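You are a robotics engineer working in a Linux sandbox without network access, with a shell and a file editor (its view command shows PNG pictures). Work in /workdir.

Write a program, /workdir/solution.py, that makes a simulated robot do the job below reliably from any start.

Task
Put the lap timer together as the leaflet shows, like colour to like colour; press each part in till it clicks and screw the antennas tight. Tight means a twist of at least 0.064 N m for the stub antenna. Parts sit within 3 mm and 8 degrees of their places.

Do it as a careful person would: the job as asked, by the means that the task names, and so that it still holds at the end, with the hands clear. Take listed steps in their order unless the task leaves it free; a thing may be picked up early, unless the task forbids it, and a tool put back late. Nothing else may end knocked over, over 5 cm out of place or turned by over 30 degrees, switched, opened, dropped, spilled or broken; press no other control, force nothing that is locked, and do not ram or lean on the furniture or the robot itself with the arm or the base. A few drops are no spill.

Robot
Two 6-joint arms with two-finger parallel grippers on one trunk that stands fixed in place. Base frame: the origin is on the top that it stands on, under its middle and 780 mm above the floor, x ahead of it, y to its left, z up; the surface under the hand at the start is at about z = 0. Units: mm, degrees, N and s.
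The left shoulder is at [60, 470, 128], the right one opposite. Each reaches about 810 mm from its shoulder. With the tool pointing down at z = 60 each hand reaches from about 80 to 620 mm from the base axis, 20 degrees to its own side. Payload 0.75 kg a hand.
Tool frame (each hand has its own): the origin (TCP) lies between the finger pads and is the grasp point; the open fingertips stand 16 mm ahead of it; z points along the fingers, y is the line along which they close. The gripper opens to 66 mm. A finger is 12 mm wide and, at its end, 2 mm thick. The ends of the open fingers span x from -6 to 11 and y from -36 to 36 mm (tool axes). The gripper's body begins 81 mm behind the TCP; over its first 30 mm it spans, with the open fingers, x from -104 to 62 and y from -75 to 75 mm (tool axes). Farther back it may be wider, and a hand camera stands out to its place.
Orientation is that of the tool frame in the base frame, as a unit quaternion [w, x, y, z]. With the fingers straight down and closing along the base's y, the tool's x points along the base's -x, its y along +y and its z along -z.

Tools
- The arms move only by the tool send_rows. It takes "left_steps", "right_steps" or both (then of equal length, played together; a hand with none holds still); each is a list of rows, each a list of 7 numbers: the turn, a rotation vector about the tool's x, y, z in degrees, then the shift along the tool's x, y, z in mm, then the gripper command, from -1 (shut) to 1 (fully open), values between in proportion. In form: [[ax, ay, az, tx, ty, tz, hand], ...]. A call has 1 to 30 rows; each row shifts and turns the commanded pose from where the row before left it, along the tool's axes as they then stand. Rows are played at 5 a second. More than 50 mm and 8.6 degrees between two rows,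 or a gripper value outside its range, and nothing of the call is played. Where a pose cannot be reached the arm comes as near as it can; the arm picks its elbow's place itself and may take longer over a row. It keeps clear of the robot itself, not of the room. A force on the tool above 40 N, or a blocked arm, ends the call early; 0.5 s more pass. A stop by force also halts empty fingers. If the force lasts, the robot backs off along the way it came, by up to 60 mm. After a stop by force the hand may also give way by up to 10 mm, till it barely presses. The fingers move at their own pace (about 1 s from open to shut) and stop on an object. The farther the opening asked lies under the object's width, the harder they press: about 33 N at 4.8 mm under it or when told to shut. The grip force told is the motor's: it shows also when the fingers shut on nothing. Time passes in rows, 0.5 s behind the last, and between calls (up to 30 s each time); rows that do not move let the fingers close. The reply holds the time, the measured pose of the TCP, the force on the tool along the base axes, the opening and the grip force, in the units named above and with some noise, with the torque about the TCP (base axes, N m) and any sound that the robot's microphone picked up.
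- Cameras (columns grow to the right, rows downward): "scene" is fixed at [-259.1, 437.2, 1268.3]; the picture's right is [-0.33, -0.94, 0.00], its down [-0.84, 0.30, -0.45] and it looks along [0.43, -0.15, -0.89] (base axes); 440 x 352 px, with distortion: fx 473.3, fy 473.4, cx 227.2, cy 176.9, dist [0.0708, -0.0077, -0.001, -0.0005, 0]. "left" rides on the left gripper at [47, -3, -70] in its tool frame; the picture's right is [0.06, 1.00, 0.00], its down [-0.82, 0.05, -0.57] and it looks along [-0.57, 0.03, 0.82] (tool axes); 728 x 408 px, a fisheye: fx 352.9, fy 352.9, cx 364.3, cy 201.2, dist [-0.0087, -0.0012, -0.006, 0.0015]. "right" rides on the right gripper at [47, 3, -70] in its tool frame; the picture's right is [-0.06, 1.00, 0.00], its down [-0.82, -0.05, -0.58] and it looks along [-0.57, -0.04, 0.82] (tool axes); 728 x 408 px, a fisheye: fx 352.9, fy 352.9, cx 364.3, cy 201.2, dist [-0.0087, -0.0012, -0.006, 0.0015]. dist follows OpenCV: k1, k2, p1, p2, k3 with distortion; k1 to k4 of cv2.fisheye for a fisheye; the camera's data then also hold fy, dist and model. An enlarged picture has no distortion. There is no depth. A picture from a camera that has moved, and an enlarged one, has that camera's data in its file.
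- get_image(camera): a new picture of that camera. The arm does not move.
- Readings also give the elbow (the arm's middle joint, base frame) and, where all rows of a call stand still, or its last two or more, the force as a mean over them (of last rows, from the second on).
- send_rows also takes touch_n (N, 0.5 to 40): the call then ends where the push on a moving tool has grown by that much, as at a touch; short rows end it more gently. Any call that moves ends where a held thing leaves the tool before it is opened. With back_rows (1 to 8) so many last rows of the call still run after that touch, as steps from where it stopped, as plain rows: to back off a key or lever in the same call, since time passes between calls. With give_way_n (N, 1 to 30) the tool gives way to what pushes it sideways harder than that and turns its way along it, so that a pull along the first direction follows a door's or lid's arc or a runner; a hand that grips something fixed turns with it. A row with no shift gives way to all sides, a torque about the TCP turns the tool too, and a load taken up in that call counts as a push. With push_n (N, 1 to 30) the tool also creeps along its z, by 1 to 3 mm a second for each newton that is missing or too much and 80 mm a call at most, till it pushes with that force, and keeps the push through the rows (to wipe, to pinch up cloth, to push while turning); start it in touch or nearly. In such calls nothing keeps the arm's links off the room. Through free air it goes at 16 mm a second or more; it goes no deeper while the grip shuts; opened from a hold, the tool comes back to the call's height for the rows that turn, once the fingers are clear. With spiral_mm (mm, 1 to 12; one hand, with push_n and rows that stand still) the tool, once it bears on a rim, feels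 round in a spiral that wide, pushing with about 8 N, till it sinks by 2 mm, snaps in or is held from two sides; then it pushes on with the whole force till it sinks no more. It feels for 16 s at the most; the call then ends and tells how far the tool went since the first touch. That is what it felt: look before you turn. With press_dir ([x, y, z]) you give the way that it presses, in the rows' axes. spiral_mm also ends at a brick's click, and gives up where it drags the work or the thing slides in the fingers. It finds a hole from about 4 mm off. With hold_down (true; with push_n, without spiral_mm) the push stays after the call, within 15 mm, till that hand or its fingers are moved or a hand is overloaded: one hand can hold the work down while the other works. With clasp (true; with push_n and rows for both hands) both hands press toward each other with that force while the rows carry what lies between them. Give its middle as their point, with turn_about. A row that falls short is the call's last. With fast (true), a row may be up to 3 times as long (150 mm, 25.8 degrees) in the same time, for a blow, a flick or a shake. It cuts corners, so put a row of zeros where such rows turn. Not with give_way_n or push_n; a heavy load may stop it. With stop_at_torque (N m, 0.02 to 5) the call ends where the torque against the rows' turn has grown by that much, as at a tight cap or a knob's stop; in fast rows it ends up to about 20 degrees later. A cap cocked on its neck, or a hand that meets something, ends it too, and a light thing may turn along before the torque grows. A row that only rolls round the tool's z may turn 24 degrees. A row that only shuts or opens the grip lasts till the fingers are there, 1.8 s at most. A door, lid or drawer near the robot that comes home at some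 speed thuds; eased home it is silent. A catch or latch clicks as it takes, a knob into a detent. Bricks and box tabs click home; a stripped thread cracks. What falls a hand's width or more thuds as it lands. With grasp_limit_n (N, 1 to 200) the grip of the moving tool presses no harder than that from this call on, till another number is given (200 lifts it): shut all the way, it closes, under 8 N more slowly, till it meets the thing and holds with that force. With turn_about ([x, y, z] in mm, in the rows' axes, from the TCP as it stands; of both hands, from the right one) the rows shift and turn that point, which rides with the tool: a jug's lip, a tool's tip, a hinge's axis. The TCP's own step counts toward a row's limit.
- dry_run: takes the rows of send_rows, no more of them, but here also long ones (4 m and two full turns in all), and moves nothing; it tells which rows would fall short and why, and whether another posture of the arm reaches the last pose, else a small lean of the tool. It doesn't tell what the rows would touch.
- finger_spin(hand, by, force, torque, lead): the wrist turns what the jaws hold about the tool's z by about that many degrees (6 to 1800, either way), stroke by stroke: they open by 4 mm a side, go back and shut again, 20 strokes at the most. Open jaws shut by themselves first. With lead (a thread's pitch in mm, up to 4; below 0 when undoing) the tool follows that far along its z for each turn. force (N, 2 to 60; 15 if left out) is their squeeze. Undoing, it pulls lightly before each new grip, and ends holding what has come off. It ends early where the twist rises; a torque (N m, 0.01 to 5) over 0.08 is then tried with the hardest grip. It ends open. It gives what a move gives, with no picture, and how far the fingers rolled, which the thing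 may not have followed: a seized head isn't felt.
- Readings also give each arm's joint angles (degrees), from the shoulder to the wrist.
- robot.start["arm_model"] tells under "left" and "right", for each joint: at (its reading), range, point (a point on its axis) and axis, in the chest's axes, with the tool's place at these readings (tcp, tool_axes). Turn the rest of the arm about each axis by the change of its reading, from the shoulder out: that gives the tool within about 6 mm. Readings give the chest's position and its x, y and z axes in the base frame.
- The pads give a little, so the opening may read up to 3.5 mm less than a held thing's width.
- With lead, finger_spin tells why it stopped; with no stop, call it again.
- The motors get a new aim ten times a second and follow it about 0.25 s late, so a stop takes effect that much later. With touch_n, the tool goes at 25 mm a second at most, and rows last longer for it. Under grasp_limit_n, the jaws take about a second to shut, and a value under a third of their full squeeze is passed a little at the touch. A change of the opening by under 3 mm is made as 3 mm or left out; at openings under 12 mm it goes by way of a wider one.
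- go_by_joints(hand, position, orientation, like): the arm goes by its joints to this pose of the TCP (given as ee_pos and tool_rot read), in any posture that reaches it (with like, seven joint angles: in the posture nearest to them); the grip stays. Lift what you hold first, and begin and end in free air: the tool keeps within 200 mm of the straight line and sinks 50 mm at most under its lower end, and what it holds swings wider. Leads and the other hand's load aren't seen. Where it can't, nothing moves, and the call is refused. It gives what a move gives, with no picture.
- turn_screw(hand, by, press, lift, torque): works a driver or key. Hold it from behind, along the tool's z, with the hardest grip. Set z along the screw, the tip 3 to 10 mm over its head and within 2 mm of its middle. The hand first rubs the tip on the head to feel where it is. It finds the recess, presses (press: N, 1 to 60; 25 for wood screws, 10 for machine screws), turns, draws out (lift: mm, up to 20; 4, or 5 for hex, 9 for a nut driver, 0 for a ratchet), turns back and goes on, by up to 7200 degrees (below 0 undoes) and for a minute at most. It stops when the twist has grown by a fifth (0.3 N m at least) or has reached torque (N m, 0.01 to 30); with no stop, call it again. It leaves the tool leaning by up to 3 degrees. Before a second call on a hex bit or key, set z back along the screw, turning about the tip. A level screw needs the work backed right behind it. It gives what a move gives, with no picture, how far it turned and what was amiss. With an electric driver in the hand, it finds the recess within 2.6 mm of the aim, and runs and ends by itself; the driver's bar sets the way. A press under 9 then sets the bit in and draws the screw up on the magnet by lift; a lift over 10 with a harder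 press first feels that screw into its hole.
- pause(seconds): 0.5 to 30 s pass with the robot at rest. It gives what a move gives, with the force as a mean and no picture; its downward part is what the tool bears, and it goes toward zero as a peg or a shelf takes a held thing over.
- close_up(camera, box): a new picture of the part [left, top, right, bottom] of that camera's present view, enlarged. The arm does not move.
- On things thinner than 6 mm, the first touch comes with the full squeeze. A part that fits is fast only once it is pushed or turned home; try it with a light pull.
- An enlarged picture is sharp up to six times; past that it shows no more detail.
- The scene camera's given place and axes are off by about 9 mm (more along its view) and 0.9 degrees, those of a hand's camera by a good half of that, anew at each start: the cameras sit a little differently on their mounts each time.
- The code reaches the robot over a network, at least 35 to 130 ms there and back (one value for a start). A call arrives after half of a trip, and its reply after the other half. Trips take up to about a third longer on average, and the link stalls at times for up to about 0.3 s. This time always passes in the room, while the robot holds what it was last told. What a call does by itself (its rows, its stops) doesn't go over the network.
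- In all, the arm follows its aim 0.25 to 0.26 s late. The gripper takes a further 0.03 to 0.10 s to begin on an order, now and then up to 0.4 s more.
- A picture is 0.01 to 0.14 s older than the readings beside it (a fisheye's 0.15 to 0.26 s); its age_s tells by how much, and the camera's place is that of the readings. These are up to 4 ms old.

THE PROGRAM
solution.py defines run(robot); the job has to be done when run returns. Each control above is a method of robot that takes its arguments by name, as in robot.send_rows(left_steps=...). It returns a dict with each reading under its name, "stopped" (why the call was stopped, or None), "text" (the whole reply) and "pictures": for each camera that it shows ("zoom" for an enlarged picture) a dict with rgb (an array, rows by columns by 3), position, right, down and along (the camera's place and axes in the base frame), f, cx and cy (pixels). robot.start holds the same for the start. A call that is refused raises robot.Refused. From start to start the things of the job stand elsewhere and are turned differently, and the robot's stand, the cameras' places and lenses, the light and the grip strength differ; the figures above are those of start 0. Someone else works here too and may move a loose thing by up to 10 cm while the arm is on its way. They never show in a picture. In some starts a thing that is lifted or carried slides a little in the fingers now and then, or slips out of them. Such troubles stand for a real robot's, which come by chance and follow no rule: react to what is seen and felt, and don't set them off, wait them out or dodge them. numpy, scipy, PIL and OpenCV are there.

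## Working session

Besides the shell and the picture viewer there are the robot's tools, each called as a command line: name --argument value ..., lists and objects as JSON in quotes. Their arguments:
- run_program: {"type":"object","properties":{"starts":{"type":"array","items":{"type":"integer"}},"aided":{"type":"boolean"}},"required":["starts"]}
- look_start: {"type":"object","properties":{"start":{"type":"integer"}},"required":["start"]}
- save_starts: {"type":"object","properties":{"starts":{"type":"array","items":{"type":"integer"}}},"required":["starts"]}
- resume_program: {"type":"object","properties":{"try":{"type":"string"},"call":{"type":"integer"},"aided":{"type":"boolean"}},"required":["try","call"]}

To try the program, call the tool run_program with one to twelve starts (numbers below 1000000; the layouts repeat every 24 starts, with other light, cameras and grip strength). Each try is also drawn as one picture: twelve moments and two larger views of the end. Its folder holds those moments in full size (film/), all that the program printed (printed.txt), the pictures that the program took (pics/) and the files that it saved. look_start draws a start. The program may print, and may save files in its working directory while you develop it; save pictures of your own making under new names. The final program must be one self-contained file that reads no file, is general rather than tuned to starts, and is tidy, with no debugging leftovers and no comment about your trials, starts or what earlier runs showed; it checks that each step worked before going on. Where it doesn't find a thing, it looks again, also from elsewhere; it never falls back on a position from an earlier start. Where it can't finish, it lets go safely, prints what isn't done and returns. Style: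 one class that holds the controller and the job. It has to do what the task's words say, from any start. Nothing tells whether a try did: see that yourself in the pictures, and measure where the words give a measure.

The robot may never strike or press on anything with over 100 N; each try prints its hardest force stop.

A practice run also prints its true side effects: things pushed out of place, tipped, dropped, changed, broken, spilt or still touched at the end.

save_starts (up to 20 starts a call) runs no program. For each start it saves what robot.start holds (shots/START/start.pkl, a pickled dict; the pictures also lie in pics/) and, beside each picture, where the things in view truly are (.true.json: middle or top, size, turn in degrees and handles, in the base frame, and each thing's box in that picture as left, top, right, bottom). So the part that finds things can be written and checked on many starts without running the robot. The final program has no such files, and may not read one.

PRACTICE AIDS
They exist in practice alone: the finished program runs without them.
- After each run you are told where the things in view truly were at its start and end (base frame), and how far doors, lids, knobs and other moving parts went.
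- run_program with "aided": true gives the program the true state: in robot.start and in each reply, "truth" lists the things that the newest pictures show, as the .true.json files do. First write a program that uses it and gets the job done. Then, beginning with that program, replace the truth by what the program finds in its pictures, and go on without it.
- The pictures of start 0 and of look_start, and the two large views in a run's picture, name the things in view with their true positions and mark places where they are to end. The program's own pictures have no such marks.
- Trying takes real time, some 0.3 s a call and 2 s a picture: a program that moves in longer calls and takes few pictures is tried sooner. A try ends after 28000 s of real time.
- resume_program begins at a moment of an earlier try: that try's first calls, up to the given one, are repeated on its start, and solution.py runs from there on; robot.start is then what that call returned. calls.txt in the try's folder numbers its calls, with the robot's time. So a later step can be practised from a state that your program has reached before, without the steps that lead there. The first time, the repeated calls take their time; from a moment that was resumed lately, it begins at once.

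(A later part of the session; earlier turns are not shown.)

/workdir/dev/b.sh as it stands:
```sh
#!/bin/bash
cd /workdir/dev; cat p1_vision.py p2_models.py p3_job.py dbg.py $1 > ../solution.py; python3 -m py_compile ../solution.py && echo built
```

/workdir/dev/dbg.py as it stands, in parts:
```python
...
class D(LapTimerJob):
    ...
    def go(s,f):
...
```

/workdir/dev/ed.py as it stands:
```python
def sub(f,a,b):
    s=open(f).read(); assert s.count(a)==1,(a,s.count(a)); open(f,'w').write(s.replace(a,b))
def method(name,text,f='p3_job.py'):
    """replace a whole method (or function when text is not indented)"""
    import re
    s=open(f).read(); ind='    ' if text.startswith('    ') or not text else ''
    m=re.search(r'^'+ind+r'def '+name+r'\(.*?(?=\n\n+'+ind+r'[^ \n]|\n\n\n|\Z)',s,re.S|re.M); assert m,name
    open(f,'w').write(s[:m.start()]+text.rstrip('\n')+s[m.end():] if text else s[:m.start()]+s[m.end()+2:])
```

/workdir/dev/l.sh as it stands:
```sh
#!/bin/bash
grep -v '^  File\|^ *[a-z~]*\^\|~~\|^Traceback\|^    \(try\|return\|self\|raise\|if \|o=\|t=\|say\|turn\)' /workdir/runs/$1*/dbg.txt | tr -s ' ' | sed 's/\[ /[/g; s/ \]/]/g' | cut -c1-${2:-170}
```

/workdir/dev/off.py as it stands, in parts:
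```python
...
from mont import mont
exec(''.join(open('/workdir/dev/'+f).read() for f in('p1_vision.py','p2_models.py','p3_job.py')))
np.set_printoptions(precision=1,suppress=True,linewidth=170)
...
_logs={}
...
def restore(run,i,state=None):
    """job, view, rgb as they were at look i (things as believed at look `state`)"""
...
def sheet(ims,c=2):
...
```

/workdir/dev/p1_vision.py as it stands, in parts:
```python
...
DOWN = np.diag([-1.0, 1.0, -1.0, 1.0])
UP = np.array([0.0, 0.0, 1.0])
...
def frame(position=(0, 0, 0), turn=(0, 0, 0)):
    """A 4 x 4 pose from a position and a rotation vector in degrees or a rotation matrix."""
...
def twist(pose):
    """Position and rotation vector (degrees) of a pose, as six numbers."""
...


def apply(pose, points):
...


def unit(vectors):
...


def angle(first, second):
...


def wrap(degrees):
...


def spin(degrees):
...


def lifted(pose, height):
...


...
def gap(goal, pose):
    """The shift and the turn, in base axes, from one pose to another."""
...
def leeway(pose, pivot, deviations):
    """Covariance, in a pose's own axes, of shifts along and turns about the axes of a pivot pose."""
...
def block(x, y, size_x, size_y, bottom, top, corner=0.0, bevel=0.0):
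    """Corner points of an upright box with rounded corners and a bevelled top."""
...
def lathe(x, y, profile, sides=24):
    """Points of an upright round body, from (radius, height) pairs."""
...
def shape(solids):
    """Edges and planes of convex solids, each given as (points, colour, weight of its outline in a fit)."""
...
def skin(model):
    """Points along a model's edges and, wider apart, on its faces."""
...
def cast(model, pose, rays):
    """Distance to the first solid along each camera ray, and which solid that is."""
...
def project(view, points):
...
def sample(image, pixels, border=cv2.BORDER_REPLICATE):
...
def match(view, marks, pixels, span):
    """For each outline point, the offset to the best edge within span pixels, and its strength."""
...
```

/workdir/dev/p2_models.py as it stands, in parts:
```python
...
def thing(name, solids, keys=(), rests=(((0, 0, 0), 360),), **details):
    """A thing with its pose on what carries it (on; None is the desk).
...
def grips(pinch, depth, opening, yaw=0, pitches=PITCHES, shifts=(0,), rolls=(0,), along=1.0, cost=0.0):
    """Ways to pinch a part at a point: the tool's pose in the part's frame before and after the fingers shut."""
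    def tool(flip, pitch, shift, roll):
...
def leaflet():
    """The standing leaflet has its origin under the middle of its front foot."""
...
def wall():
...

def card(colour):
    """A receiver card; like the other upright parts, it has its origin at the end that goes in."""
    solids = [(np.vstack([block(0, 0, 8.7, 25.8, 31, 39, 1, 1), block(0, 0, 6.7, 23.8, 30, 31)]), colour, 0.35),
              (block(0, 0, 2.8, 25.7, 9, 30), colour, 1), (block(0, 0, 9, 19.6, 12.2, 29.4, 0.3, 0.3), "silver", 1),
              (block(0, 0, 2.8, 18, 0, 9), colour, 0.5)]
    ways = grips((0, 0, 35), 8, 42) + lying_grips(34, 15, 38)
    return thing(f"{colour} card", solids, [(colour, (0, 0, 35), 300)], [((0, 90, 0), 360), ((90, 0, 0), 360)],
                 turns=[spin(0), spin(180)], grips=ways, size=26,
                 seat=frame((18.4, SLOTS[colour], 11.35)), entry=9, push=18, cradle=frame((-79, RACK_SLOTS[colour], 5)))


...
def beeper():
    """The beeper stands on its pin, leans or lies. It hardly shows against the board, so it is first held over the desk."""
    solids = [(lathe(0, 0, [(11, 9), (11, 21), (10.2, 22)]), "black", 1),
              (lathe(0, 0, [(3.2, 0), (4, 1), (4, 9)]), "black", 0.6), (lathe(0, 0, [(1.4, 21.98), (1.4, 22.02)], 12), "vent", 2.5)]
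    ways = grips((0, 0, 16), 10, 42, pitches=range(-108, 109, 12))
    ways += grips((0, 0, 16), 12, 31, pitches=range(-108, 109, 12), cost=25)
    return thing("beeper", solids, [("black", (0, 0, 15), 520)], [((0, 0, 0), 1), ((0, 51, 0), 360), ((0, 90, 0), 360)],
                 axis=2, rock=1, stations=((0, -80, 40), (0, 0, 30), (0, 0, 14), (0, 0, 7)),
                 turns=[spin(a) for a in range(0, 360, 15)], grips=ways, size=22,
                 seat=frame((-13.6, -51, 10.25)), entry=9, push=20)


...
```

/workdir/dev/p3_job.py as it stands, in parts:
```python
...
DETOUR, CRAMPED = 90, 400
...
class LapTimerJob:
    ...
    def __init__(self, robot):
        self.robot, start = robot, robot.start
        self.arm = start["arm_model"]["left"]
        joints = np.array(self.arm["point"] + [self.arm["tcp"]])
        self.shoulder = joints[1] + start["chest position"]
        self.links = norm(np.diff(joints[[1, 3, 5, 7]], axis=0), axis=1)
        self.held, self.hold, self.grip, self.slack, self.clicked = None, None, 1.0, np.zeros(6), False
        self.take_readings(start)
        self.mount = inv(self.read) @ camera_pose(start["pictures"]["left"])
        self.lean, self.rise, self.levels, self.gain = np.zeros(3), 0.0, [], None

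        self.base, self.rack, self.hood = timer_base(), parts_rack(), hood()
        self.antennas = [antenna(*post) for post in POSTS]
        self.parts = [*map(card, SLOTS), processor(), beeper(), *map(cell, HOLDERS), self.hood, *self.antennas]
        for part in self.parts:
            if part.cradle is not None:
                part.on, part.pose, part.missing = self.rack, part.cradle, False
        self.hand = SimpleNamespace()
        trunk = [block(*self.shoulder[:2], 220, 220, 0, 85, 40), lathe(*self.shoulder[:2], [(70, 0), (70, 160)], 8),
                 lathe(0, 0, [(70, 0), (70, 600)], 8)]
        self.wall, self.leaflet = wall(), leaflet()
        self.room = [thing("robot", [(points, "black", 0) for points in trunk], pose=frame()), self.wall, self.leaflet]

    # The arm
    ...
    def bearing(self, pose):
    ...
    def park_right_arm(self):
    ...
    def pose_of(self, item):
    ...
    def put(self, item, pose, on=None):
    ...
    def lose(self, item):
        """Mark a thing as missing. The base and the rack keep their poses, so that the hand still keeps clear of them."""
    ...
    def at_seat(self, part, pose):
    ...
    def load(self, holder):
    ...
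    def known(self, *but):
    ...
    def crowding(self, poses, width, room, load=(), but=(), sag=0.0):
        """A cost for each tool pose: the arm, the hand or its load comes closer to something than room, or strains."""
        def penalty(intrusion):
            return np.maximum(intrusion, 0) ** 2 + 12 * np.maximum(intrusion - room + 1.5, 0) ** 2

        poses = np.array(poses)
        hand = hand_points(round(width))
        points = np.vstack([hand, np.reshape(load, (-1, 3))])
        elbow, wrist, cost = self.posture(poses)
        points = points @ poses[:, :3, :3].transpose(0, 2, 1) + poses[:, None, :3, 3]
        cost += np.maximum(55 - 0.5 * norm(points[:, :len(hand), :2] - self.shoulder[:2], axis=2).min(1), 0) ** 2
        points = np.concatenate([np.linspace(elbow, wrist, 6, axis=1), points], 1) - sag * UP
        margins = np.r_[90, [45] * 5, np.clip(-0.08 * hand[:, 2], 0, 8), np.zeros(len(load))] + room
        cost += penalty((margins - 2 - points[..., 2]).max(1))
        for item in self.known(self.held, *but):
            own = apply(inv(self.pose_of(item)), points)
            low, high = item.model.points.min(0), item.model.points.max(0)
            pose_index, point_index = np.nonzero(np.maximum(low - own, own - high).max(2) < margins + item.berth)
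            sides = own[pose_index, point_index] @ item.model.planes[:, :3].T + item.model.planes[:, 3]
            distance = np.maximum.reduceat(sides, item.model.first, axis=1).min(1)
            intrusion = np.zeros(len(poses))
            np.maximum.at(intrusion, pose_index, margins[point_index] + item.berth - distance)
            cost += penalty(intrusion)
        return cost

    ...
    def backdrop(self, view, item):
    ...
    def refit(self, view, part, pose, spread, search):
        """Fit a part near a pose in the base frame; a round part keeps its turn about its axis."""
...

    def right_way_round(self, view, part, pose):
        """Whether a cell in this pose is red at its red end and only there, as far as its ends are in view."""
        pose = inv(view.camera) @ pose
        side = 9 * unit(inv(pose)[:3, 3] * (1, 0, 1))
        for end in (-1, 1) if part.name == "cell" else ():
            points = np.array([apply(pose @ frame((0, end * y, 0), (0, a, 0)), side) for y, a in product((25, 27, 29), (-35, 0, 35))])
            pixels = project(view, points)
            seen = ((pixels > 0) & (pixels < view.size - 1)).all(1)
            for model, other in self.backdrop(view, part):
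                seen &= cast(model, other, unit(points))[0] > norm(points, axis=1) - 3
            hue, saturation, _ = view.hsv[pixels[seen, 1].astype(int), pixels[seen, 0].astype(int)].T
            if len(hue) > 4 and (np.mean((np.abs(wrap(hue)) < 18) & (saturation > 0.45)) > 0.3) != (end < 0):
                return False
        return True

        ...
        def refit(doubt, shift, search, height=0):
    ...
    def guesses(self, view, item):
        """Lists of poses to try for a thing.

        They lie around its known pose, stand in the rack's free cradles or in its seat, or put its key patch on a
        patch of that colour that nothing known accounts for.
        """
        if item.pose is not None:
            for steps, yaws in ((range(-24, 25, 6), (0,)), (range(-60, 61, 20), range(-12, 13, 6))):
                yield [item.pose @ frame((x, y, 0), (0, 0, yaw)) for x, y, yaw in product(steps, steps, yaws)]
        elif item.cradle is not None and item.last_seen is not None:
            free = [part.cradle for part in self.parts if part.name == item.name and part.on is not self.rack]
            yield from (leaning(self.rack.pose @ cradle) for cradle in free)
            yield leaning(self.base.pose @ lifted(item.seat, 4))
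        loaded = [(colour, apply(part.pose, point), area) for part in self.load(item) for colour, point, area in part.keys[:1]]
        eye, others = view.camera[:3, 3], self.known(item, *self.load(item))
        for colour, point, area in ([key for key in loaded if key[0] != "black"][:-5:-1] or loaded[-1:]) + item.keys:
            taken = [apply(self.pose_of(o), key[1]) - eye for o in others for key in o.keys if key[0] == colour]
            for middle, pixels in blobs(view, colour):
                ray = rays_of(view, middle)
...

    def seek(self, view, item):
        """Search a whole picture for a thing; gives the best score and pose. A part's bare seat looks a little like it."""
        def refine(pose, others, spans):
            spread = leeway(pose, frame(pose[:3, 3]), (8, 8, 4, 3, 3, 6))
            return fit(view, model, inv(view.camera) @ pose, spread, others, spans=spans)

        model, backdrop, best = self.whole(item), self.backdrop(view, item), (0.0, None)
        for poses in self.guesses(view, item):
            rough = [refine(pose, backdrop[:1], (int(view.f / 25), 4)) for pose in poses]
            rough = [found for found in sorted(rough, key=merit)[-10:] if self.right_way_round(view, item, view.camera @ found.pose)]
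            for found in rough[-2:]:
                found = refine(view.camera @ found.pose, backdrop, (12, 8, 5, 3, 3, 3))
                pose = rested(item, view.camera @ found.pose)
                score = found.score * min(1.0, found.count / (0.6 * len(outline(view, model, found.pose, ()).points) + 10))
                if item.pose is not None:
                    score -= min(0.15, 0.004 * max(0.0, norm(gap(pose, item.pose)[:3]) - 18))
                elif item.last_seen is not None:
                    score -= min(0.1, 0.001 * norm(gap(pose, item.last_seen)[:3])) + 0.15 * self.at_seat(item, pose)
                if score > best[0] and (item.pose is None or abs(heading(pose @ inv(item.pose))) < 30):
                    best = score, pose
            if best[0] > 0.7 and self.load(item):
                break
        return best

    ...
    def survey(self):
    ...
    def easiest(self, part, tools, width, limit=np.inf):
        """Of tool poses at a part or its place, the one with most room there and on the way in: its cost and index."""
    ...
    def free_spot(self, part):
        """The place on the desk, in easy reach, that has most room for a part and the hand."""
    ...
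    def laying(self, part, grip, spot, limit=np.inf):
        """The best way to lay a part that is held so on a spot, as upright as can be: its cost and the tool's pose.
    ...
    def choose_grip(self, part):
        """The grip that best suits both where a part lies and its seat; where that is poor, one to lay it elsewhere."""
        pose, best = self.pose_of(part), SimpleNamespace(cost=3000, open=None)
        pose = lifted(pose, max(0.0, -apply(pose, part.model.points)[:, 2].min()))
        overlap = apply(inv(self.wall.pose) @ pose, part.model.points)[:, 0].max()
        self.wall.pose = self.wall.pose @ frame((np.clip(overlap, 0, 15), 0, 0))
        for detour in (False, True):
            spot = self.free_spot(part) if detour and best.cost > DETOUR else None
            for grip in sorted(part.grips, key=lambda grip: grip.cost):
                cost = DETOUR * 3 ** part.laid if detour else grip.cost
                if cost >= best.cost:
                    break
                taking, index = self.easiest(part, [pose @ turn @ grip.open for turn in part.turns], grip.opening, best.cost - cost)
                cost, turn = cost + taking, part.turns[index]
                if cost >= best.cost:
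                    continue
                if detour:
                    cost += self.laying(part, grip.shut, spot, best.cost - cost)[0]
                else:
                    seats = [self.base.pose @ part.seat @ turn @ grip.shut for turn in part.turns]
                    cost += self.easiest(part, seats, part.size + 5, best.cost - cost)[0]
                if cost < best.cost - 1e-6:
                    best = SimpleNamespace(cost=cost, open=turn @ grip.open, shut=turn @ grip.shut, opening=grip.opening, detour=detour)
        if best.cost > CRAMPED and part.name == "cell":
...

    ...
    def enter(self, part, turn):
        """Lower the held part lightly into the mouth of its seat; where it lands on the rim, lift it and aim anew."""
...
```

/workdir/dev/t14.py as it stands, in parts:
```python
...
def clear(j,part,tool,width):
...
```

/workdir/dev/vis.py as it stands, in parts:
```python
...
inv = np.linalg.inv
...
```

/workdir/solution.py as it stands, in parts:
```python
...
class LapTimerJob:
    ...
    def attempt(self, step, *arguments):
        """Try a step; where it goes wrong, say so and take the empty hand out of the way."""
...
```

```bash
cd /workdir/dev && python3 - <<'E'
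from ed import *
sub('p3_job.py','''        trunk = [block(*self.shoulder[:2], 220, 220, 0, 85, 40), lathe(*self.shoulder[:2], [(70, 0), (70, 160)], 8),
                 lathe(0, 0, [(70, 0), (70, 600)], 8)]
        self.wall, self.leaflet = wall(), leaflet()
        self.room = [thing("robot", [(points, "black", 0) for points in trunk], pose=frame()), self.wall, self.leaflet]
''','''        self.wall, self.leaflet, self.keep_out = wall(), leaflet(), keep_out(*self.shoulder[:2])
        self.room = [robot_body(*self.shoulder[:2]), self.wall, self.leaflet]
''')
sub('p3_job.py','for item in self.known(self.held, *but):','for item in [self.keep_out, *self.known(self.held, *but)]:')
sub('p2_models.py','''def card(colour):''','''def robot_body(x, y):
    """The trunk, and the plate and the column under the shoulder at x, y."""
    plate = apply(frame((x, y, 0), (0, 0, 22.5)), lathe(0, 0, [(111, 0), (111, 10)], 8))
    solids = plate, lathe(x, y, [(70, 0), (70, 160)], 8), lathe(0, 0, [(70, 0), (70, 600)], 8)
    return thing("robot", [(points, "black", 0) for points in solids], pose=frame())


def keep_out(x, y):
    """The space round the shoulder at x, y that the arm refuses to enter."""
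    return thing("keep-out", [(lathe(x, y, [(117, 0), (117, 83)], 20), "black", 0)], pose=frame())


def card(colour):''')
E
cat > t37.py <<'E'
from off import *
import re
out=[]
for f in sorted(glob.glob('/workdir/runs/04[2349]_*/dbg.txt')):
    run=f.split('/')[-2]; on=False; rows=[]
    for l in open(f):
        if l.startswith('====='): on='beeper' in l
        m=re.match(r'\s+p(\d+) (sight|seek beeper) ([\d.]+)[^\[]*\[(.*)\]',l)
        if on and m:
            t=np.array(m.group(4).split(),float); tilt=angle(frame(turn=t[3:])[:3,2],UP)
            if tilt<10: rows.append((int(m.group(1)),m.group(2)[1],float(m.group(3)),t[2]))
    if rows: out.append((run,rows))
pickle.dump(out,open('beep.pkl','wb'))
for run,rows in out:
    if min(r[2] for r in rows)<0.86 or min(r[3] for r in rows)<-3: print(run[2:],' '.join('%s%.2f/%.0f'%r[1:] for r in rows[:7]))
print(len(out))
E
python3 t37.py; grep -c "PRESS HOME" /workdir/runs/04[2349]*/dbg.txt | grep -v ":0"
```

```text
2_start29 e0.85/-2 i0.81/0
2_start37 e0.99/-3 i0.96/-1 i0.82/-1 e0.81/0 e1.00/2 i1.00/1 i0.98/2
2_start40 e0.97/4 i0.94/6 i0.96/7 i0.85/6 i0.87/6 i0.88/6 e1.00/4
2_start41 e0.94/6 i0.93/5 i0.91/5 i0.82/5
2_start44 e0.98/1 i1.00/2 i1.00/2 i0.83/2
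2_start53 e0.90/-2 i0.76/0 i0.71/1 i0.73/0
2_start56 e0.93/3 i0.89/4 i0.87/4 i0.80/4 i0.80/4 i0.87/4
4_start39 e0.77/-3 i0.88/-0 i0.86/-0 i0.81/-0
4_start40 e0.99/4 i1.00/2 i1.00/3 i0.85/2
4_start41 e0.93/5 i0.93/5 i0.91/4 i0.82/5 i0.80/4
4_start47 e0.93/4 i0.93/4 i0.92/5 i0.80/5
4_start50 e0.94/5 i0.88/6 i0.88/6 i0.81/6
4_start53 e0.90/-2 i0.86/0 i0.87/0 i0.85/0
4_start56 e0.94/5 i0.91/7 i0.88/6 i0.82/7 i0.81/8
9_start51 e0.92/-0 e0.58/-0 e0.75/-7 i0.76/-7 i0.76/-6 i0.76/-6 e0.25/9
9_start55 e0.85/-0 i0.91/0 i0.92/0 i0.93/-0
9_start58 e0.94/1 i0.98/1 i0.82/1 i0.78/2
9_start62 e0.93/-2 i0.94/-2 i0.71/-2 i0.63/-2
9_start66 e0.93/-1 i0.93/-2 i0.93/-1 i0.84/-1
9_start72 e0.99/1 i1.00/0 i0.90/1 i0.85/2
9_start94 e0.98/3 i0.95/-0 i0.95/-0 i0.81/-1
33
/workdir/runs/044_start56/dbg.txt:1
/workdir/runs/049_start51/dbg.txt:1
```

```bash
cd /workdir/dev && cat > t38.py <<'E'
from off import *
import off
out=pickle.load(open('beep.pkl','rb')); ims=[]; data=[]
for run,rows in out:
    sights=[r[0] for r in rows if r[1]=='i']
    for i in sights[:3]:
        j,v,rgb=restore(run,i); j2,_,_=restore(run,i+1); b=j2.parts[5]
        if b.on is j2.hand or b.pose is None: pose=j.pose_of(j.parts[5])
        else: pose=j2.pose_of(b)
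        if pose is None: continue
        j.put(j.parts[5],pose); data.append((run,i,pose))
        if i==sights[0] or run.endswith('49_start51'):
            xs,ys=np.meshgrid(np.linspace(-14,14,140),np.linspace(-14,14,140)); P=apply(inv(v.camera)@pose,np.stack([xs,ys,22+0*xs],-1))
            im=cv2.convertScaleAbs(sample(rgb,project(v,P))[...,::-1]*j.gain[::-1].astype(np.float32),alpha=3.5); cv2.putText(im,run[1:3]+run[9:],(2,12),0,0.4,(0,0,255),1); ims.append(im)
    off._logs.clear()
pickle.dump(data,open('beep2.pkl','wb')); sheet(ims,9)
E
python3 t38.py
```

```text
(no output)
```

View /workdir/v/a.png

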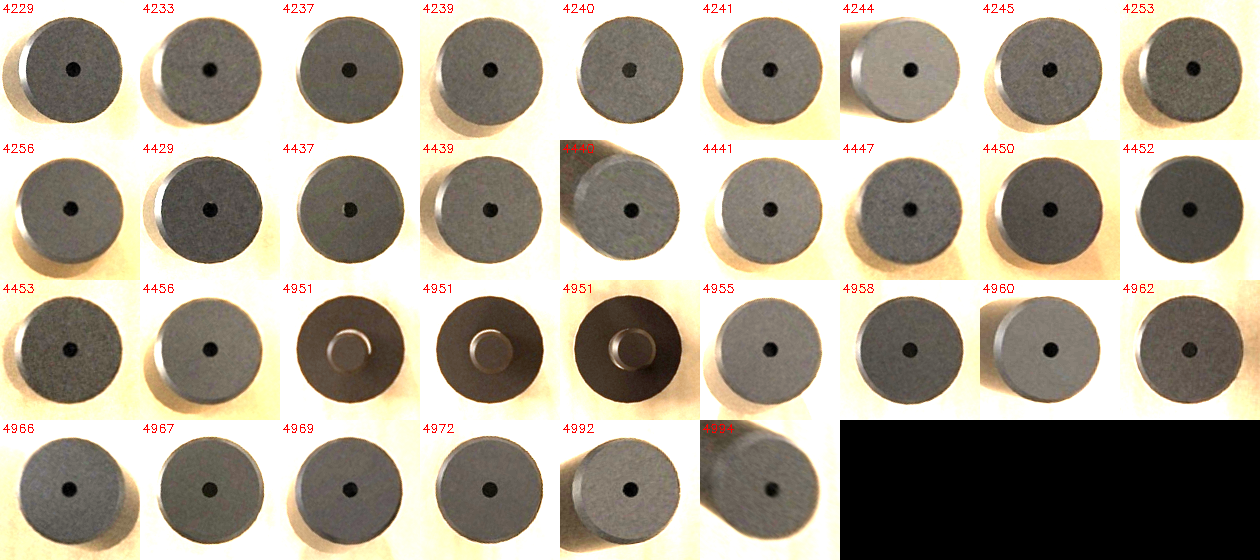

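```bash
cd /workdir/dev && cat > t39.py <<'E'
from off import *
import off
out=pickle.load(open('beep.pkl','rb'))
def ratio(v,pose,level=22):
    pose=inv(v.camera)@pose
    inner,outer=(sample(v.tones,project(v,apply(pose,lathe(0,0,[(r,level) for r in radii],12)))[None])[0,:,0] for radii in ((0.5,1.2),(5.5,8)))
    eye=inv(pose)[:3,3]-(0,0,15.5)
    return inner.min()/np.median(outer),norm(eye),angle(eye,UP)
R=[]
for run,rows in out:
    for i,kind,s,z in rows[:5]:
        j,v,rgb=restore(run,i); j2,_,_=restore(run,i+1); b=j2.parts[5]
        pose=j.pose_of(j.parts[5]) if b.on is j2.hand or b.pose is None else j2.pose_of(b)
        if pose is None: continue
        j.put(j.parts[5],pose); f=j.refit(v,j.parts[5],pose,leeway(pose,pose,(4,4,4,1,1,1)),12)
        R.append((*ratio(v,f.pose),f.score,run[1:3]+run[9:],i))
    j,v,rgb=restore(run,4); pose=j.parts[5].pose
    for i in range(4):
        try: j,v,rgb=restore(run,i+1,5)
        except Exception: continue
        if pose is None or v.size[0]!=728: continue
        b=j.parts[5]; f=j.refit(v,b,pose,leeway(pose,pose,(8,8,4,1,1,1)),25)
        if f.score>0.6 and f.count>25: R.append((*ratio(v,f.pose),f.score,run[1:3]+run[9:],i+1))
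    off._logs.clear()
for r in sorted(R)[::-1][:24]: print('%.2f d%.0f a%.0f s%.2f %s p%d'%r)
for lo,hi in ((0,130),(130,200),(200,260),(260,600)): x=[r[0] for r in R if lo<r[1]<hi and r[2]<45]; print(lo,hi,len(x),np.percentile(x,[0,50,90,100]).round(2).tolist() if x else '')
E
python3 t39.py
```

```text
1.11 d174 a9 s0.64 4951 p51
1.08 d136 a5 s0.76 4951 p52
0.96 d107 a3 s0.76 4951 p53
0.35 d142 a4 s0.95 4240 p49
0.34 d179 a3 s0.94 4962 p47
0.29 d171 a5 s0.95 4958 p50
0.28 d110 a4 s0.97 4240 p50
0.25 d150 a6 s0.94 4962 p48
0.22 d178 a7 s0.98 4437 p48
0.22 d172 a4 s1.00 4972 p49
0.21 d146 a6 s0.98 4958 p51
0.20 d135 a6 s0.94 4967 p52
0.19 d180 a4 s0.91 4452 p49
0.18 d136 a5 s0.96 4237 p49
0.18 d108 a3 s1.00 4437 p50
0.17 d175 a15 s0.82 4439 p49
0.17 d198 a18 s0.94 4447 p49
0.16 d145 a5 s1.00 4972 p50
0.15 d166 a6 s0.91 4253 p52
0.15 d126 a6 s0.95 4437 p49
0.15 d166 a17 s0.91 4951 p47
0.15 d113 a12 s0.90 4972 p51
0.15 d165 a4 s1.00 4237 p54
0.14 d178 a5 s0.99 4237 p48
0 130 59 [0.0, 0.02, 0.11, 0.96]
130 200 60 [0.01, 0.08, 0.22, 1.11]
200 260 0 
260 600 0 
```

```bash
cd /workdir/dev && python3 - <<'E'
from ed import *
method('right_way_round','''    def red_at_red_end(self, view, part, pose):
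        """Whether a cell in this pose is red at its red end and only there, as far as its ends are in view."""
        pose = inv(view.camera) @ pose
        side = 9 * unit(inv(pose)[:3, 3] * (1, 0, 1))
        for end in (-1, 1):
            places = product((25 * end, 27 * end, 29 * end), (-35, 0, 35))
            points = np.array([apply(pose @ frame((0, y, 0), (0, roll, 0)), side) for y, roll in places])
            pixels = project(view, points)
            seen = ((pixels > 0) & (pixels < view.size - 1)).all(1)
            for model, other in self.backdrop(view, part):
                seen &= cast(model, other, unit(points))[0] > norm(points, axis=1) - 3
            hue, saturation, _ = view.hsv[pixels[seen, 1].astype(int), pixels[seen, 0].astype(int)].T
            if len(hue) > 4 and (np.mean((np.abs(wrap(hue)) < 18) & (saturation > 0.45)) > 0.3) != (end < 0):
                return False
        return True

    def vent_on_top(self, view, pose):
        """Whether the beeper in this pose shows its dark vent on its top and only there, if it is seen end on from near by."""
        pose = inv(view.camera) @ pose
        eye = inv(pose)[:3, 3] - 15 * UP
        if norm(eye) > 220 or abs(unit(eye)[2]) < 0.75:
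            return True
        rings = lathe(0, 0, [(radius, 22 if eye[2] > 0 else 9) for radius in (0.5, 1.2, 5.5, 8)], 12)
        inner, outer = sample(view.tones, project(view, apply(pose, rings)).reshape(2, -1, 2))[..., 0]
        return (inner.min() < 0.65 * np.median(outer)) == (eye[2] > 0)

    def right_way_round(self, view, part, pose):
        """Tells the ends apart of the parts whose outline looks the same both ways."""
        if part.name == "cell":
            return self.red_at_red_end(view, part, pose)
        return part.name != "beeper" or self.vent_on_top(view, pose)
''')
sub('p3_job.py','''                if item.pose is not None:
                    score -= min(0.15, 0.004 * max(0.0, norm(gap(pose, item.pose)[:3]) - 18))
                elif item.last_seen is not None:
                    score -= min(0.1, 0.001 * norm(gap(pose, item.last_seen)[:3])) + 0.15 * self.at_seat(item, pose)
''','''                score -= self.surprise(item, pose)
''')
sub('p3_job.py','''    def seek(self, view, item):
        """Search a whole picture for a thing; gives the best score and pose. A part's bare seat looks a little like it."""
''','''    def surprise(self, item, pose):
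        """How much a match counts less for being far off, newly upside down, or on a seat, which itself looks alike."""
        if item.pose is not None:
            return min(0.15, 0.004 * max(0.0, norm(gap(pose, item.pose)[:3]) - 18))
        last = item.last_seen
        upturned = 0.2 * (pose[2, 2] < -0.9 and (last is None or last[2, 2] > -0.9))
        if last is None:
            return upturned
        return upturned + min(0.1, 0.001 * norm(gap(pose, last)[:3])) + 0.15 * self.at_seat(item, pose)

    def seek(self, view, item):
        """Search a whole picture for a thing; gives the best score and pose."""
''')
sub('p3_job.py','DETOUR * 3 ** part.laid if','DETOUR * max(1, part.laid) ** 2 if')
sub('p2_models.py','''"""The beeper stands on its pin, leans or lies. It hardly shows against the board, so it is first held over the desk."""''','''"""The beeper may stand on either end, lean or lie. It hardly shows against the board, so it is first held beside it."""''')
sub('p2_models.py','''    return thing("beeper", solids, [("black", (0, 0, 15), 520)], [((0, 0, 0), 1), ((0, 51, 0), 360), ((0, 90, 0), 360)],
''','''    ways += grips((0, 0, 14), 14, 36, pitches=(134, -134, 141, -141), along=3.9)
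    rests = [((0, 0, 0), 1), ((0, 51, 0), 360), ((0, 90, 0), 360), ((0, 180, 0), 1)]
    return thing("beeper", solids, [("black", (0, 0, 15), 520)], rests,
''')
E
cat > t40.py <<'E'
from off import *
for run,ii in (('049_start51',(46,47,49,50,51,52,53)),):
  for i in ii:
    j,v,rgb=restore(run,i); j2,_,_=restore(run,i+1); j.lean,j.rise=j2.lean,j2.rise; v.camera=j.tool@j.mount
    b=j.parts[5]; j.put(b,frame((175,228,0))); j.lose(b); t=time.time(); s,p=j.seek(v,b); print(i,'%.2f'%s,None if p is None else (twist(p),angle(p[:3,2],UP)),'%.1fs'%(time.time()-t))
    if i==51:
        j.put(b,p); g=j.choose_grip(b); print('grip',g.cost,g.detour,twist(p@g.open@DOWN)); c,t=j.laying(b,g.shut,j.free_spot(b)); print(c,twist(t@DOWN),twist(t@inv(g.shut)))
        j.put(b,t@inv(g.shut)); b.laid=1;  g=j.choose_grip(b); print('grip',g.cost,g.detour,twist(b.pose@g.open@DOWN))
for i in (85,86,87,88):
    j,v,rgb=restore('049_start55',i); j2,_,_=restore('049_start55',i+1); j.lean,j.rise=j2.lean,j2.rise; v.camera=j.tool@j.mount
    b=j.parts[7]; j.put(b,frame((186,373,30))); j.lose(b); s,p=j.seek(v,b); print(i,'%.2f'%s,None if p is None else twist(p))
    if p is not None: j.put(b,p); g=j.choose_grip(b); print('grip',g.cost,g.opening,g.opening and g.detour,twist(p@g.open@DOWN))
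j,v,rgb=restore('049_start55',82); b=j.parts[7]; g=j.choose_grip(b); print('grip',g.cost,g.opening,g.opening and g.detour,twist(b.pose@g.open@DOWN),twist(g.open))
E
python3 t40.py
```

```text
46 0.87 (array([175.2, 228.1,  -0.3,  -0. ,   0. ,  -0.3]), np.float64(0.00016205739341037232)) 0.5s
47 0.92 (array([175.4, 228. ,  -0.1,   0. ,   0. ,  -0.6]), np.float64(0.00016205514440931876)) 1.1s
49 0.59 (array([ 84.9, 238.5,  -0.5,  -0. ,  -0. ,   0.8]), np.float64(0.00016205739341037232)) 0.4s
50 0.70 (array([  81.1,  238.4,   21.1,   -0. , -180. ,   -0. ]), np.float64(179.9998379426066)) 0.8s
51 0.70 (array([  81.2,  238.3,   22.5,    0.2, -180. ,   -0. ]), np.float64(179.9998379381087)) 0.4s
grip 843.2027020921018 True [  86.2  241.2   21.9  -50.4  -13.6 -142.4]
699.5686687622797 [160.8 225.7  21.4 -33.3 -28.8 -94. ] [ 160.   220.    22.    78.6 -161.9    0. ]
grip 841.1384593495131 True [160.8 225.7  21.4 -33.3 -28.8 -94. ]
52 0.70 (array([  81.6,  237.5,   23.7,   -0.3, -180. ,   -0. ]), np.float64(179.99983794035762)) 0.4s
53 0.70 (array([  82.1,  237.2,   23.7,    0.6, -180. ,    0. ]), np.float64(179.9998380415922)) 0.5s
85 0.64 [149.8 377.4   9.7  -0.5  -0.  168.3]
grip 124.74292846645861 27 True [ 148.9  348.2   21.1   -6.5   29.6 -102.1]
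86 0.85 [149.4 376.8   9.5  -0.2  -1.5 167.5]
grip 120.7517358944795 27 True [ 146.5  347.9   21.     0.2   23.6 -102.8]
87 0.87 [150.5 378.1   9.8   0.5  -0.4 168.4]
grip 123.80950686285485 27 True [ 148.2  349.3   21.7   -1.    23.3 -102.1]
88 0.00 None
grip 59.51894844467999 27 False [ 188.5  369.2   19.5   -1.5   22.8 -106.8] [  -3.4    3.7   12.  -121.6  125.2  -30.3]
```

```bash
cd /workdir/dev && python3 t14.py > /tmp/plan_before.txt 2>&1; python3 - <<'E'
from ed import *
method('free_spot','''    def free_spots(self, part):
        """A few places on the desk, in easy reach, that have most room for a part and the hand; the best comes first."""
        radius = norm(part.model.points[:, :2], axis=1).max()
        disc = skin(shape([(lathe(0, 0, [(radius, 20), (radius, 22)], 12), "black", 0)]))
        tools = np.array([frame((x, y, 30)) @ DOWN for x, y in product(range(160, 471, 15), range(-20, 561, 15))])
        stretch = np.abs(norm(tools[:, :2, 3] - self.shoulder[:2], axis=1) - 300)
        costs = sum(self.crowding(tools @ spin(yaw), 40, 25, disc, [part]) for yaw in (0, 90)) + 0.005 * stretch ** 2
        spots = []
        for index in np.argsort(costs):
            place = tools[index, :3, 3] * (1, 1, 0)
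            if len(spots) < 5 and costs[index] < costs.min() + 150 and all(norm(place - spot[:3, 3]) > 60 for spot in spots):
                spots.append(frame(place))
        return spots
''')
method('laying','''    def laying(self, part, grip, spots, limit=np.inf):
        """The best way to lay a part that is held so on one of some spots, as upright as can be: its cost and the tool's pose.

        A part that has to lie is easiest to take again with its top away from the shoulder.
        """
        best = limit, None
        for (rest, _), (rank, spot), yaw in product(part.rests, enumerate(spots), (0, 45, -45, 90, -90, 135, -135, 180)):
            tilt = angle(rest[:3, 2], UP)
            extra = 15 * rank + 0.02 * tilt ** 2 + 0.5 * abs(yaw) * (tilt > 80)
            if extra < best[0]:
                tools = spot @ spin(self.bearing(spot) + yaw) @ rest @ part.turns @ grip
                cost, index = self.easiest(part, tools, part.size + 6, best[0] - extra)
                if cost + extra < best[0]:
                    best = cost + extra, tools[index]
        return best
''')
sub('p3_job.py','spot = self.free_spot(part) if detour and best.cost > DETOUR else None','spots = self.free_spots(part) if detour and best.cost > DETOUR else []')
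sub('p3_job.py','self.laying(part, grip.shut, spot, best','self.laying(part, grip.shut, spots, best')
sub('p3_job.py','''        spot = self.free_spot(part)
        tool = self.laying(part, inv(part.pose), spot)[1]
        if tool is None:
            tool = lifted(spot, self''','''        spots = self.free_spots(part)
        tool = self.laying(part, inv(part.pose), spots)[1]
        if tool is None:
            tool = lifted(spots[0], self''')
E
sed -i 's/free_spot(/free_spots(/g' t40.py t36.py; python3 t40.py | grep -v "^[0-9][0-9] 0"; python3 t14.py > /tmp/plan_after.txt 2>&1; diff <(grep "DETOUR\|SHOVE" /tmp/plan_before.txt) <(grep "DETOUR\|SHOVE" /tmp/plan_after.txt); awk '$NF+0>4' /tmp/plan_after.txt | wc -l
```

```text
grip 589.3717671373805 True [ 91.5 232.4  17.   10.2  38.1 -28.7]
277.07223071837063 [ 157.8  214.9   22.8  -49.9  -32.9 -104.6] [ 160.   220.    11.    74.3   83.7 -106.1]
grip 177.89227509986347 True [ 154.5  199.9   21.7    8.    26.5 -113.7]
grip 124.74292870130706 27 True [ 148.9  348.2   21.1   -6.5   29.6 -102.1]
grip 120.75173704927676 27 True [ 146.5  347.9   21.     0.2   23.6 -102.8]
grip 123.80950709770332 27 True [ 148.2  349.3   21.7   -1.    23.3 -102.1]
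grip 59.51894844467999 27 False [ 188.5  369.2   19.5   -1.5   22.8 -106.8] [  -3.4    3.7   12.  -121.6  125.2  -30.3]
1,2c1,2
< 6 beeper cost 174 DETOUR [249, 195, 20, -14, 14, 91] open 42 | desk 4.6@16 base 5.5@1 5.6s
< 11 beeper cost 214 DETOUR [167, 61, 23, 0, 6, -5] open 31 | desk 6.8@16 4.3s
---
> 6 beeper cost 174 DETOUR [249, 195, 20, -14, 14, 91] open 42 | desk 4.6@16 base 5.5@1 6.8s
> 11 beeper cost 214 DETOUR [167, 61, 23, 0, 6, -5] open 31 | desk 6.8@16 4.6s
7
```

```bash
cd /workdir/dev && cat > x4.py <<'E'
def run(robot):
    j=D(robot,RUN,CALL)
    def f():
        for k,p in SEEN.items(): j.put(j.parts[k],frame(p)); j.lose(j.parts[k])
        for part in j.parts[:UPTO]:
            for _ in range(8):
                if not part.done: j.attempt(j.install,part)
        j.attempt(j.withdraw)
    j.go(f)
E
./b.sh x4.py; echo "RUN,CALL,SEEN,UPTO='049_start51',173,{5:(175,228,0)},6" >> ../solution.py
```

```text
built
```

resume_program --try "049_start51" --call 173

```text
start 51: the program ran to its end; ended at 467 s after 149 calls; force stops 0; side effects: none; picture: runs/051_start51/film.png
truly, at the start (base frame, mm): red receiver card middle [193.0, 42.0, 24.0], turned -90.0 degrees; yellow receiver card middle [193.0, 134.0, 24.0], turned -90.0 degrees; green receiver card middle [193.0, -4.0, 24.0], turned -90.0 degrees; blue receiver card middle [193.0, 88.0, 24.0], turned -90.0 degrees; processor card middle [239.0, 107.0, 24.0], turned -90.0 degrees; round beeper middle [173.0, 225.0, 11.0], turned -142.0 degrees; purple cell middle [436.0, 25.0, 9.0], turned 46.0 degrees; purple cell middle [149.0, 311.0, 9.0], turned -76.0 degrees; timer hood middle [327.0, 484.0, 32.0], turned -167.0 degrees; stub antenna middle [353.0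, 134.0, 39.0], turned -90.0 degrees; stub antenna middle [353.0, 88.0, 39.0], turned -90.0 degrees; stub antenna middle [353.0, 42.0, 39.0], turned -90.0 degrees; stub antenna middle [353.0, -4.0, 39.0], turned -90.0 degrees; timer leaflet middle [560.0, 374.0, 133.0], turned -94.0 degrees; timer base middle [297.0, 290.0, 18.0], turned -90.0 degrees; timer parts rack middle [272.0, 65.0, 10.0], turned -90.0 degrees
truly, at the end (base frame, mm): red receiver card middle [315.0, 348.0, 31.0], turned -91.0 degrees; yellow receiver card middle [315.0, 310.0, 31.0], turned -91.0 degrees; green receiver card middle [314.0, 272.0, 32.0], turned -91.0 degrees; blue receiver card middle [313.0, 234.0, 31.0], turned -91.0 degrees; processor card middle [279.0, 318.0, 31.0], turned -90.0 degrees; round beeper middle [282.0, 240.0, 23.0], turned -178.0 degrees; purple cell middle [436.0, 25.0, 9.0], turned 46.0 degrees; purple cell middle [149.0, 311.0, 9.0], turned -76.0 degrees; timer hood middle [327.0, 484.0, 32.0], turned -167.0 degrees; stub antenna middle [353.0, 134.0, 39.0], turned -90.0 degrees; stub antenna middle [353.0, 88.0, 39.0], turned -90.0 degrees; stub antenna middle [353.0, 42.0, 39.0], turned -90.0 degrees; stub antenna middle [353.0, -3.0, 39.0], turned -90.0 degrees; spare motor middle [311.0, -453.0, 20.0], turned -35.0 degrees; spare motor middle [305.0, -497.0, 20.0], turned -110.0 degrees; flight battery middle [367.0, -350.0, 19.0], turned -90.0 degrees
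```

```bash
cd /workdir/dev && ./l.sh 051_start51 170 | grep -v "base 0\|rack 0\|travelled" | head -70; ./b.sh x4.py; echo "RUN,CALL,SEEN,UPTO='049_start55',310,{7:(186,373,30)},8" >> ../solution.py
```

```text
===== beeper #173 p0
 p0 seek beeper 0.54 [72.6 240.5 2. 4.6 50.9 -10.4] 1s
 p1 seek beeper 0.73 [72.4 241.7 1.3 5.3 50.8 -10.9] 1s
 grip cost 74 tool [89.9 238. 19.8 2.8 26.9 -11.5] open 42 0.6s
 p3 seek beeper 0.78 [82.5 237.6 20.9 0.7 -172.2 -3.6] 0s
 grip cost 859 DETOUR tool [87.3 240.6 19.7 -58.7 -8.1 -137.7] open 36 3.4s
 p4 sight 0.60/165 0.48/161 [82.8 235.8 24.2 0.9 -172.2 -1.9]
 p5 sight 0.84/201 0.10/214 [80. 235.4 24.2 0.9 -180. 0.3]
 p6 sight 0.86/250 [79.9 235.2 23.5 0.9 -179.9 0.3]
 reached [1. -0.3 1.]
 grip #190 t 262.8 tool [85.4 237.5 24.2 -49.8 -14.3 -142.1] F [1.71, -0.93, -1.07] T [0.06, 0.15, -0.12] w 20.5 elb 432.0
SET DOWN
 ! call 198 ["stopped in row 11: touch"]
===== beeper #201 p8
 grip cost 419 DETOUR tool [164.6 206.6 18.5 22.7 33.3 -65.8] open 36 3.2s
 p9 seek beeper 0.53 [168.8 210.9 7.4 -82.4 59.6 82.2] 1s
 p9 seek beeper 0.85 [164.3 223.4 23.9 0.8 180. -0.] 1s
 grip cost 489 DETOUR tool [167.3 211.9 18.3 25.6 33.1 -72.4] open 36 3.6s
 p10 sight 0.85/154 [164.9 222.6 24.7 -0.8 -180. 0.2]
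 p11 sight 0.76/183 0.36/185 [164.6 222.6 24.1 -0.8 -180. 0.1]
 p12 sight 0.76/218 0.76/219 [164.6 222.4 23.7 0.8 179.9 0.2]
 reached [-0.8 -0.2 0.]
 grip #218 t 309.4 tool [167.4 211.2 18.6 25.6 33.4 -72.2] F [-0.26, 0.8, -0.35] T [-0.03, -0.09, -0.07] w 20.5 elb 297.0
SET DOWN
 p13 base 1.00 22 [300.2 292.3 -1.] lean [-0.1 -1.] rise -0.8 
 ! call 225 ["stopped in row 9: touch"]
===== beeper #228 p14
 grip cost 446 DETOUR tool [154.5 199.9 23.1 7.3 26.9 -113.9] open 31 5.1s
 p15 seek beeper 0.98 [163.4 226.5 9. 85.6 57.2 -85.7] 0s
 grip cost 445 DETOUR tool [158.2 206.3 19.7 7.8 26.7 -113.2] open 31 4.8s
 p16 sight 0.81/176 0.33/179 [163.6 225.2 10.5 86.4 56.9 -86.]
 p17 sight 0.95/216 [163.9 225. 11.4 86.5 56.8 -86.2]
 p18 sight 0.84/264 0.41/256 [163.7 224.6 11.6 86. 56.9 -86.1]
 reached [-0. 0.2 -0.1]
 grip #243 t 354.1 tool [158. 204.6 22. 8.3 26.9 -114.5] F [0.7, -1.14, 5.69] T [0.14, -0.02, 0.01] w 20.5 elb 338.8
SET DOWN
 ! call 249 ["stopped in row 9: touch"]
===== beeper #252 p20
 grip cost 131 tool [156. 204.2 22.7 17.5 -6.7 55.8] open 42 3.0s
 p21 seek beeper 0.94 [163.2 221.2 5.3 51.4 33.4 -112.4] 1s
 grip cost 131 tool [158.5 207.6 25. 19.4 -6.1 47.6] open 42 3.3s
 p22 sight 0.93/170 [162.9 221.2 4.9 50.2 33.8 -112.3]
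 p23 sight 0.77/206 0.84/205 [161.9 222.3 4. 48.4 36.4 -110.9]
 BEARS [0.1, -0.8, 14.2] #262
 p24 sight 0.95/252 [162. 221. 5.6 48.8 36.5 -110.9]
 reached [0.8 0.1 0.8]
 grip #264 t 392.8 tool [160.9 208.1 23.3 21.1 -3.7 50.3] F [0.64, -2.14, 7.2] T [0.15, -0.02, -0.03] w 20.5 elb 349.7
 held 0.93 0.93/1 [7.4 0. -20.5 51.4 -6.7 -157.4] miss [-5.6 -82.3 42.6] h 42.6
 held 0.91 0.91/5 [7.3 0.1 -20.4 51.4 -6.7 -157.4] miss [1.6 -1.3 29.4] h 29.4
 held 0.90 0.90/1 [7.4 0. -20.5 51.4 -6.7 -157.4] miss [-0.7 1. 13.4] h 13.4
 held 0.83 0.83/1 [7.4 0. -20.5 51.4 -6.7 -157.4] miss [-0.5 -0. 8.2] h 8.2
 peck from [-0.6 1. 0.4] #281
 held 0.86 0.86/1 [7.4 0. -20.5 51.4 -6.7 -157.4] miss [-0.5 0.8 0.3] h 0.3
 peck from [0.6 -0.9 2.4] #289
 held 0.90 0.90/1 [7.4 0. -20.5 51.4 -6.7 -157.4] miss [0.7 -0.5 0.2] h 0.2
 peck from [-1.2 0.4 1.1] #292
 held 0.90 0.90/1 [7.4 0. -20.5 51.4 -6.7 -157.4] miss [-1.1 0.8 0.3] h 0.3
 peck from [0.4 0.1 1.6] #297
 held 1.00 1.00/1 [7.4 0. -20.5 51.4 -6.7 -157.4] miss [0.5 1.1 0.2] h 0.2
 peck from [-0.3 1.4 1.8] #304
 held 0.79 0.79/1 [7.4 0. -20.5 51.4 -6.7 -157.4] miss [-0.2 1.4 0.3] h 0.3
 peck from [-0.4 -0.6 1.2] #312
 held 0.97 0.97/1 [7.4 0. -20.5 51.4 -6.7 -157.4] miss [-1. -0.4 -4.] h -4.0
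 before #314 t 452.8 tool [280.8 236.7 36.1 42.5 17.4 -130.2] F [-1.2, 1.4, 2.8] T [0.16, 0.01, 0.12] w 20.5 elb 351.0
 ! call 315 ['heard: snap', "stopped in row 12: touch"]
 pushed #316 t 457.2 tool [280.1 236.9 33.5 42.9 17.1 -130.1] F [0.08, 1.29, -2.74] T [-0.39, -0.07, -0.15] w 20.5 elb 349.9
 seat 1.00 35 [-13.4 -50.9 10.7 -0.1 1.1 60.] off 0.5
FZ [-5.2 -5.2 -1.9 3.4 4.5 14.2]
WALL 675 {'send_rows': 297, 'close_up': 66} cpu 48 calls 322 pics 36 t 466.8
built
```

resume_program --try "049_start55" --call 310

```text
start 55: the program ran to its end; ended at 510 s after 61 calls; force stops 0; side effects: none; picture: runs/052_start55/film.png
truly, at the start (base frame, mm): red receiver card middle [156.0, 67.0, 24.0], turned -94.0 degrees; yellow receiver card middle [162.0, 159.0, 24.0], turned -94.0 degrees; green receiver card middle [153.0, 21.0, 24.0], turned -94.0 degrees; blue receiver card middle [159.0, 113.0, 24.0], turned -94.0 degrees; processor card middle [205.0, 129.0, 24.0], turned -94.0 degrees; round beeper middle [422.0, 69.0, 11.0], turned -178.0 degrees; purple cell middle [158.0, 318.0, 9.0], turned 110.0 degrees; purple cell middle [397.0, 136.0, 9.0], turned -101.0 degrees; timer hood middle [254.0, 513.0, 32.0], turned -79.0 degrees; stub antenna middle [321.0, 149.0, 39.0], turned -94.0 degrees; stub antenna middle [318.0, 103.0, 39.0], turned -94.0 degrees; stub antenna middle [316.0, 57.0, 39.0], turned -94.0 degrees; stub antenna middle [313.0, 11.0, 39.0], turned -94.0 degrees; charger start key middle [501.0, -473.0, 42.0], slid to -0.0 (shut 0.0, open 2.0); charger mode dial middle [509.0, -534.0, 49.0], turned to 0.0 degrees (shut 0.0, open 270.0); charging tile middle [409.0, -498.0, 3.0], turned -90.0 degrees
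truly, at the end (base frame, mm): red receiver card middle [310.0, 352.0, 32.0], turned -92.0 degrees; yellow receiver card middle [310.0, 314.0, 31.0], turned -91.0 degrees; green receiver card middle [308.0, 276.0, 32.0], turned -91.0 degrees; blue receiver card middle [307.0, 238.0, 31.0], turned -91.0 degrees; processor card middle [275.0, 323.0, 31.0], turned -92.0 degrees; round beeper middle [275.0, 245.0, 23.0], turned -148.0 degrees; purple cell middle [238.0, 258.0, 23.0], turned -92.0 degrees; purple cell middle [240.0, 336.0, 23.0], turned -92.0 degrees; timer hood middle [254.0, 513.0, 32.0], turned -79.0 degrees; stub antenna middle [321.0, 149.0, 39.0], turned -94.0 degrees; stub antenna middle [318.0, 103.0, 39.0], turned -94.0 degrees; stub antenna middle [315.0, 57.0, 39.0], turned -94.0 degrees; stub antenna middle [312.0, 11.0, 39.0], turned -94.0 degrees; spare motor middle [312.0, -453.0, 20.0], turned -35.0 degrees; spare motor middle [305.0, -497.0, 20.0], turned -110.0 degrees; flight battery middle [367.0, -350.0, 19.0], turned -90.0 degrees
truly, parts that move: charger start key slides from 0 (shut) to 2 (open) mm: -0 at the start, -0 to -0 on the way, -0 at the end; charger mode dial turns from 0 (shut) to 270 (open) degrees: 0 at the start, 0 to 0 on the way, 0 at the end
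```

```bash
cd /workdir/dev && cp p2_models.py old/p2_053.py && cp p3_job.py old/p3_053.py && cat > x7.py <<'E'
def run(robot):
    j=D(robot)
    def f():
        j.park_right_arm(); j.survey()
        for part in j.parts[5:9]:
            for _ in range(6):
                if not part.done: j.attempt(j.install,part)
            if not part.done: print('GAVE UP',part.name); break
        j.attempt(j.withdraw)
    j.go(f)
E
./b.sh x7.py
```

```text
built
```

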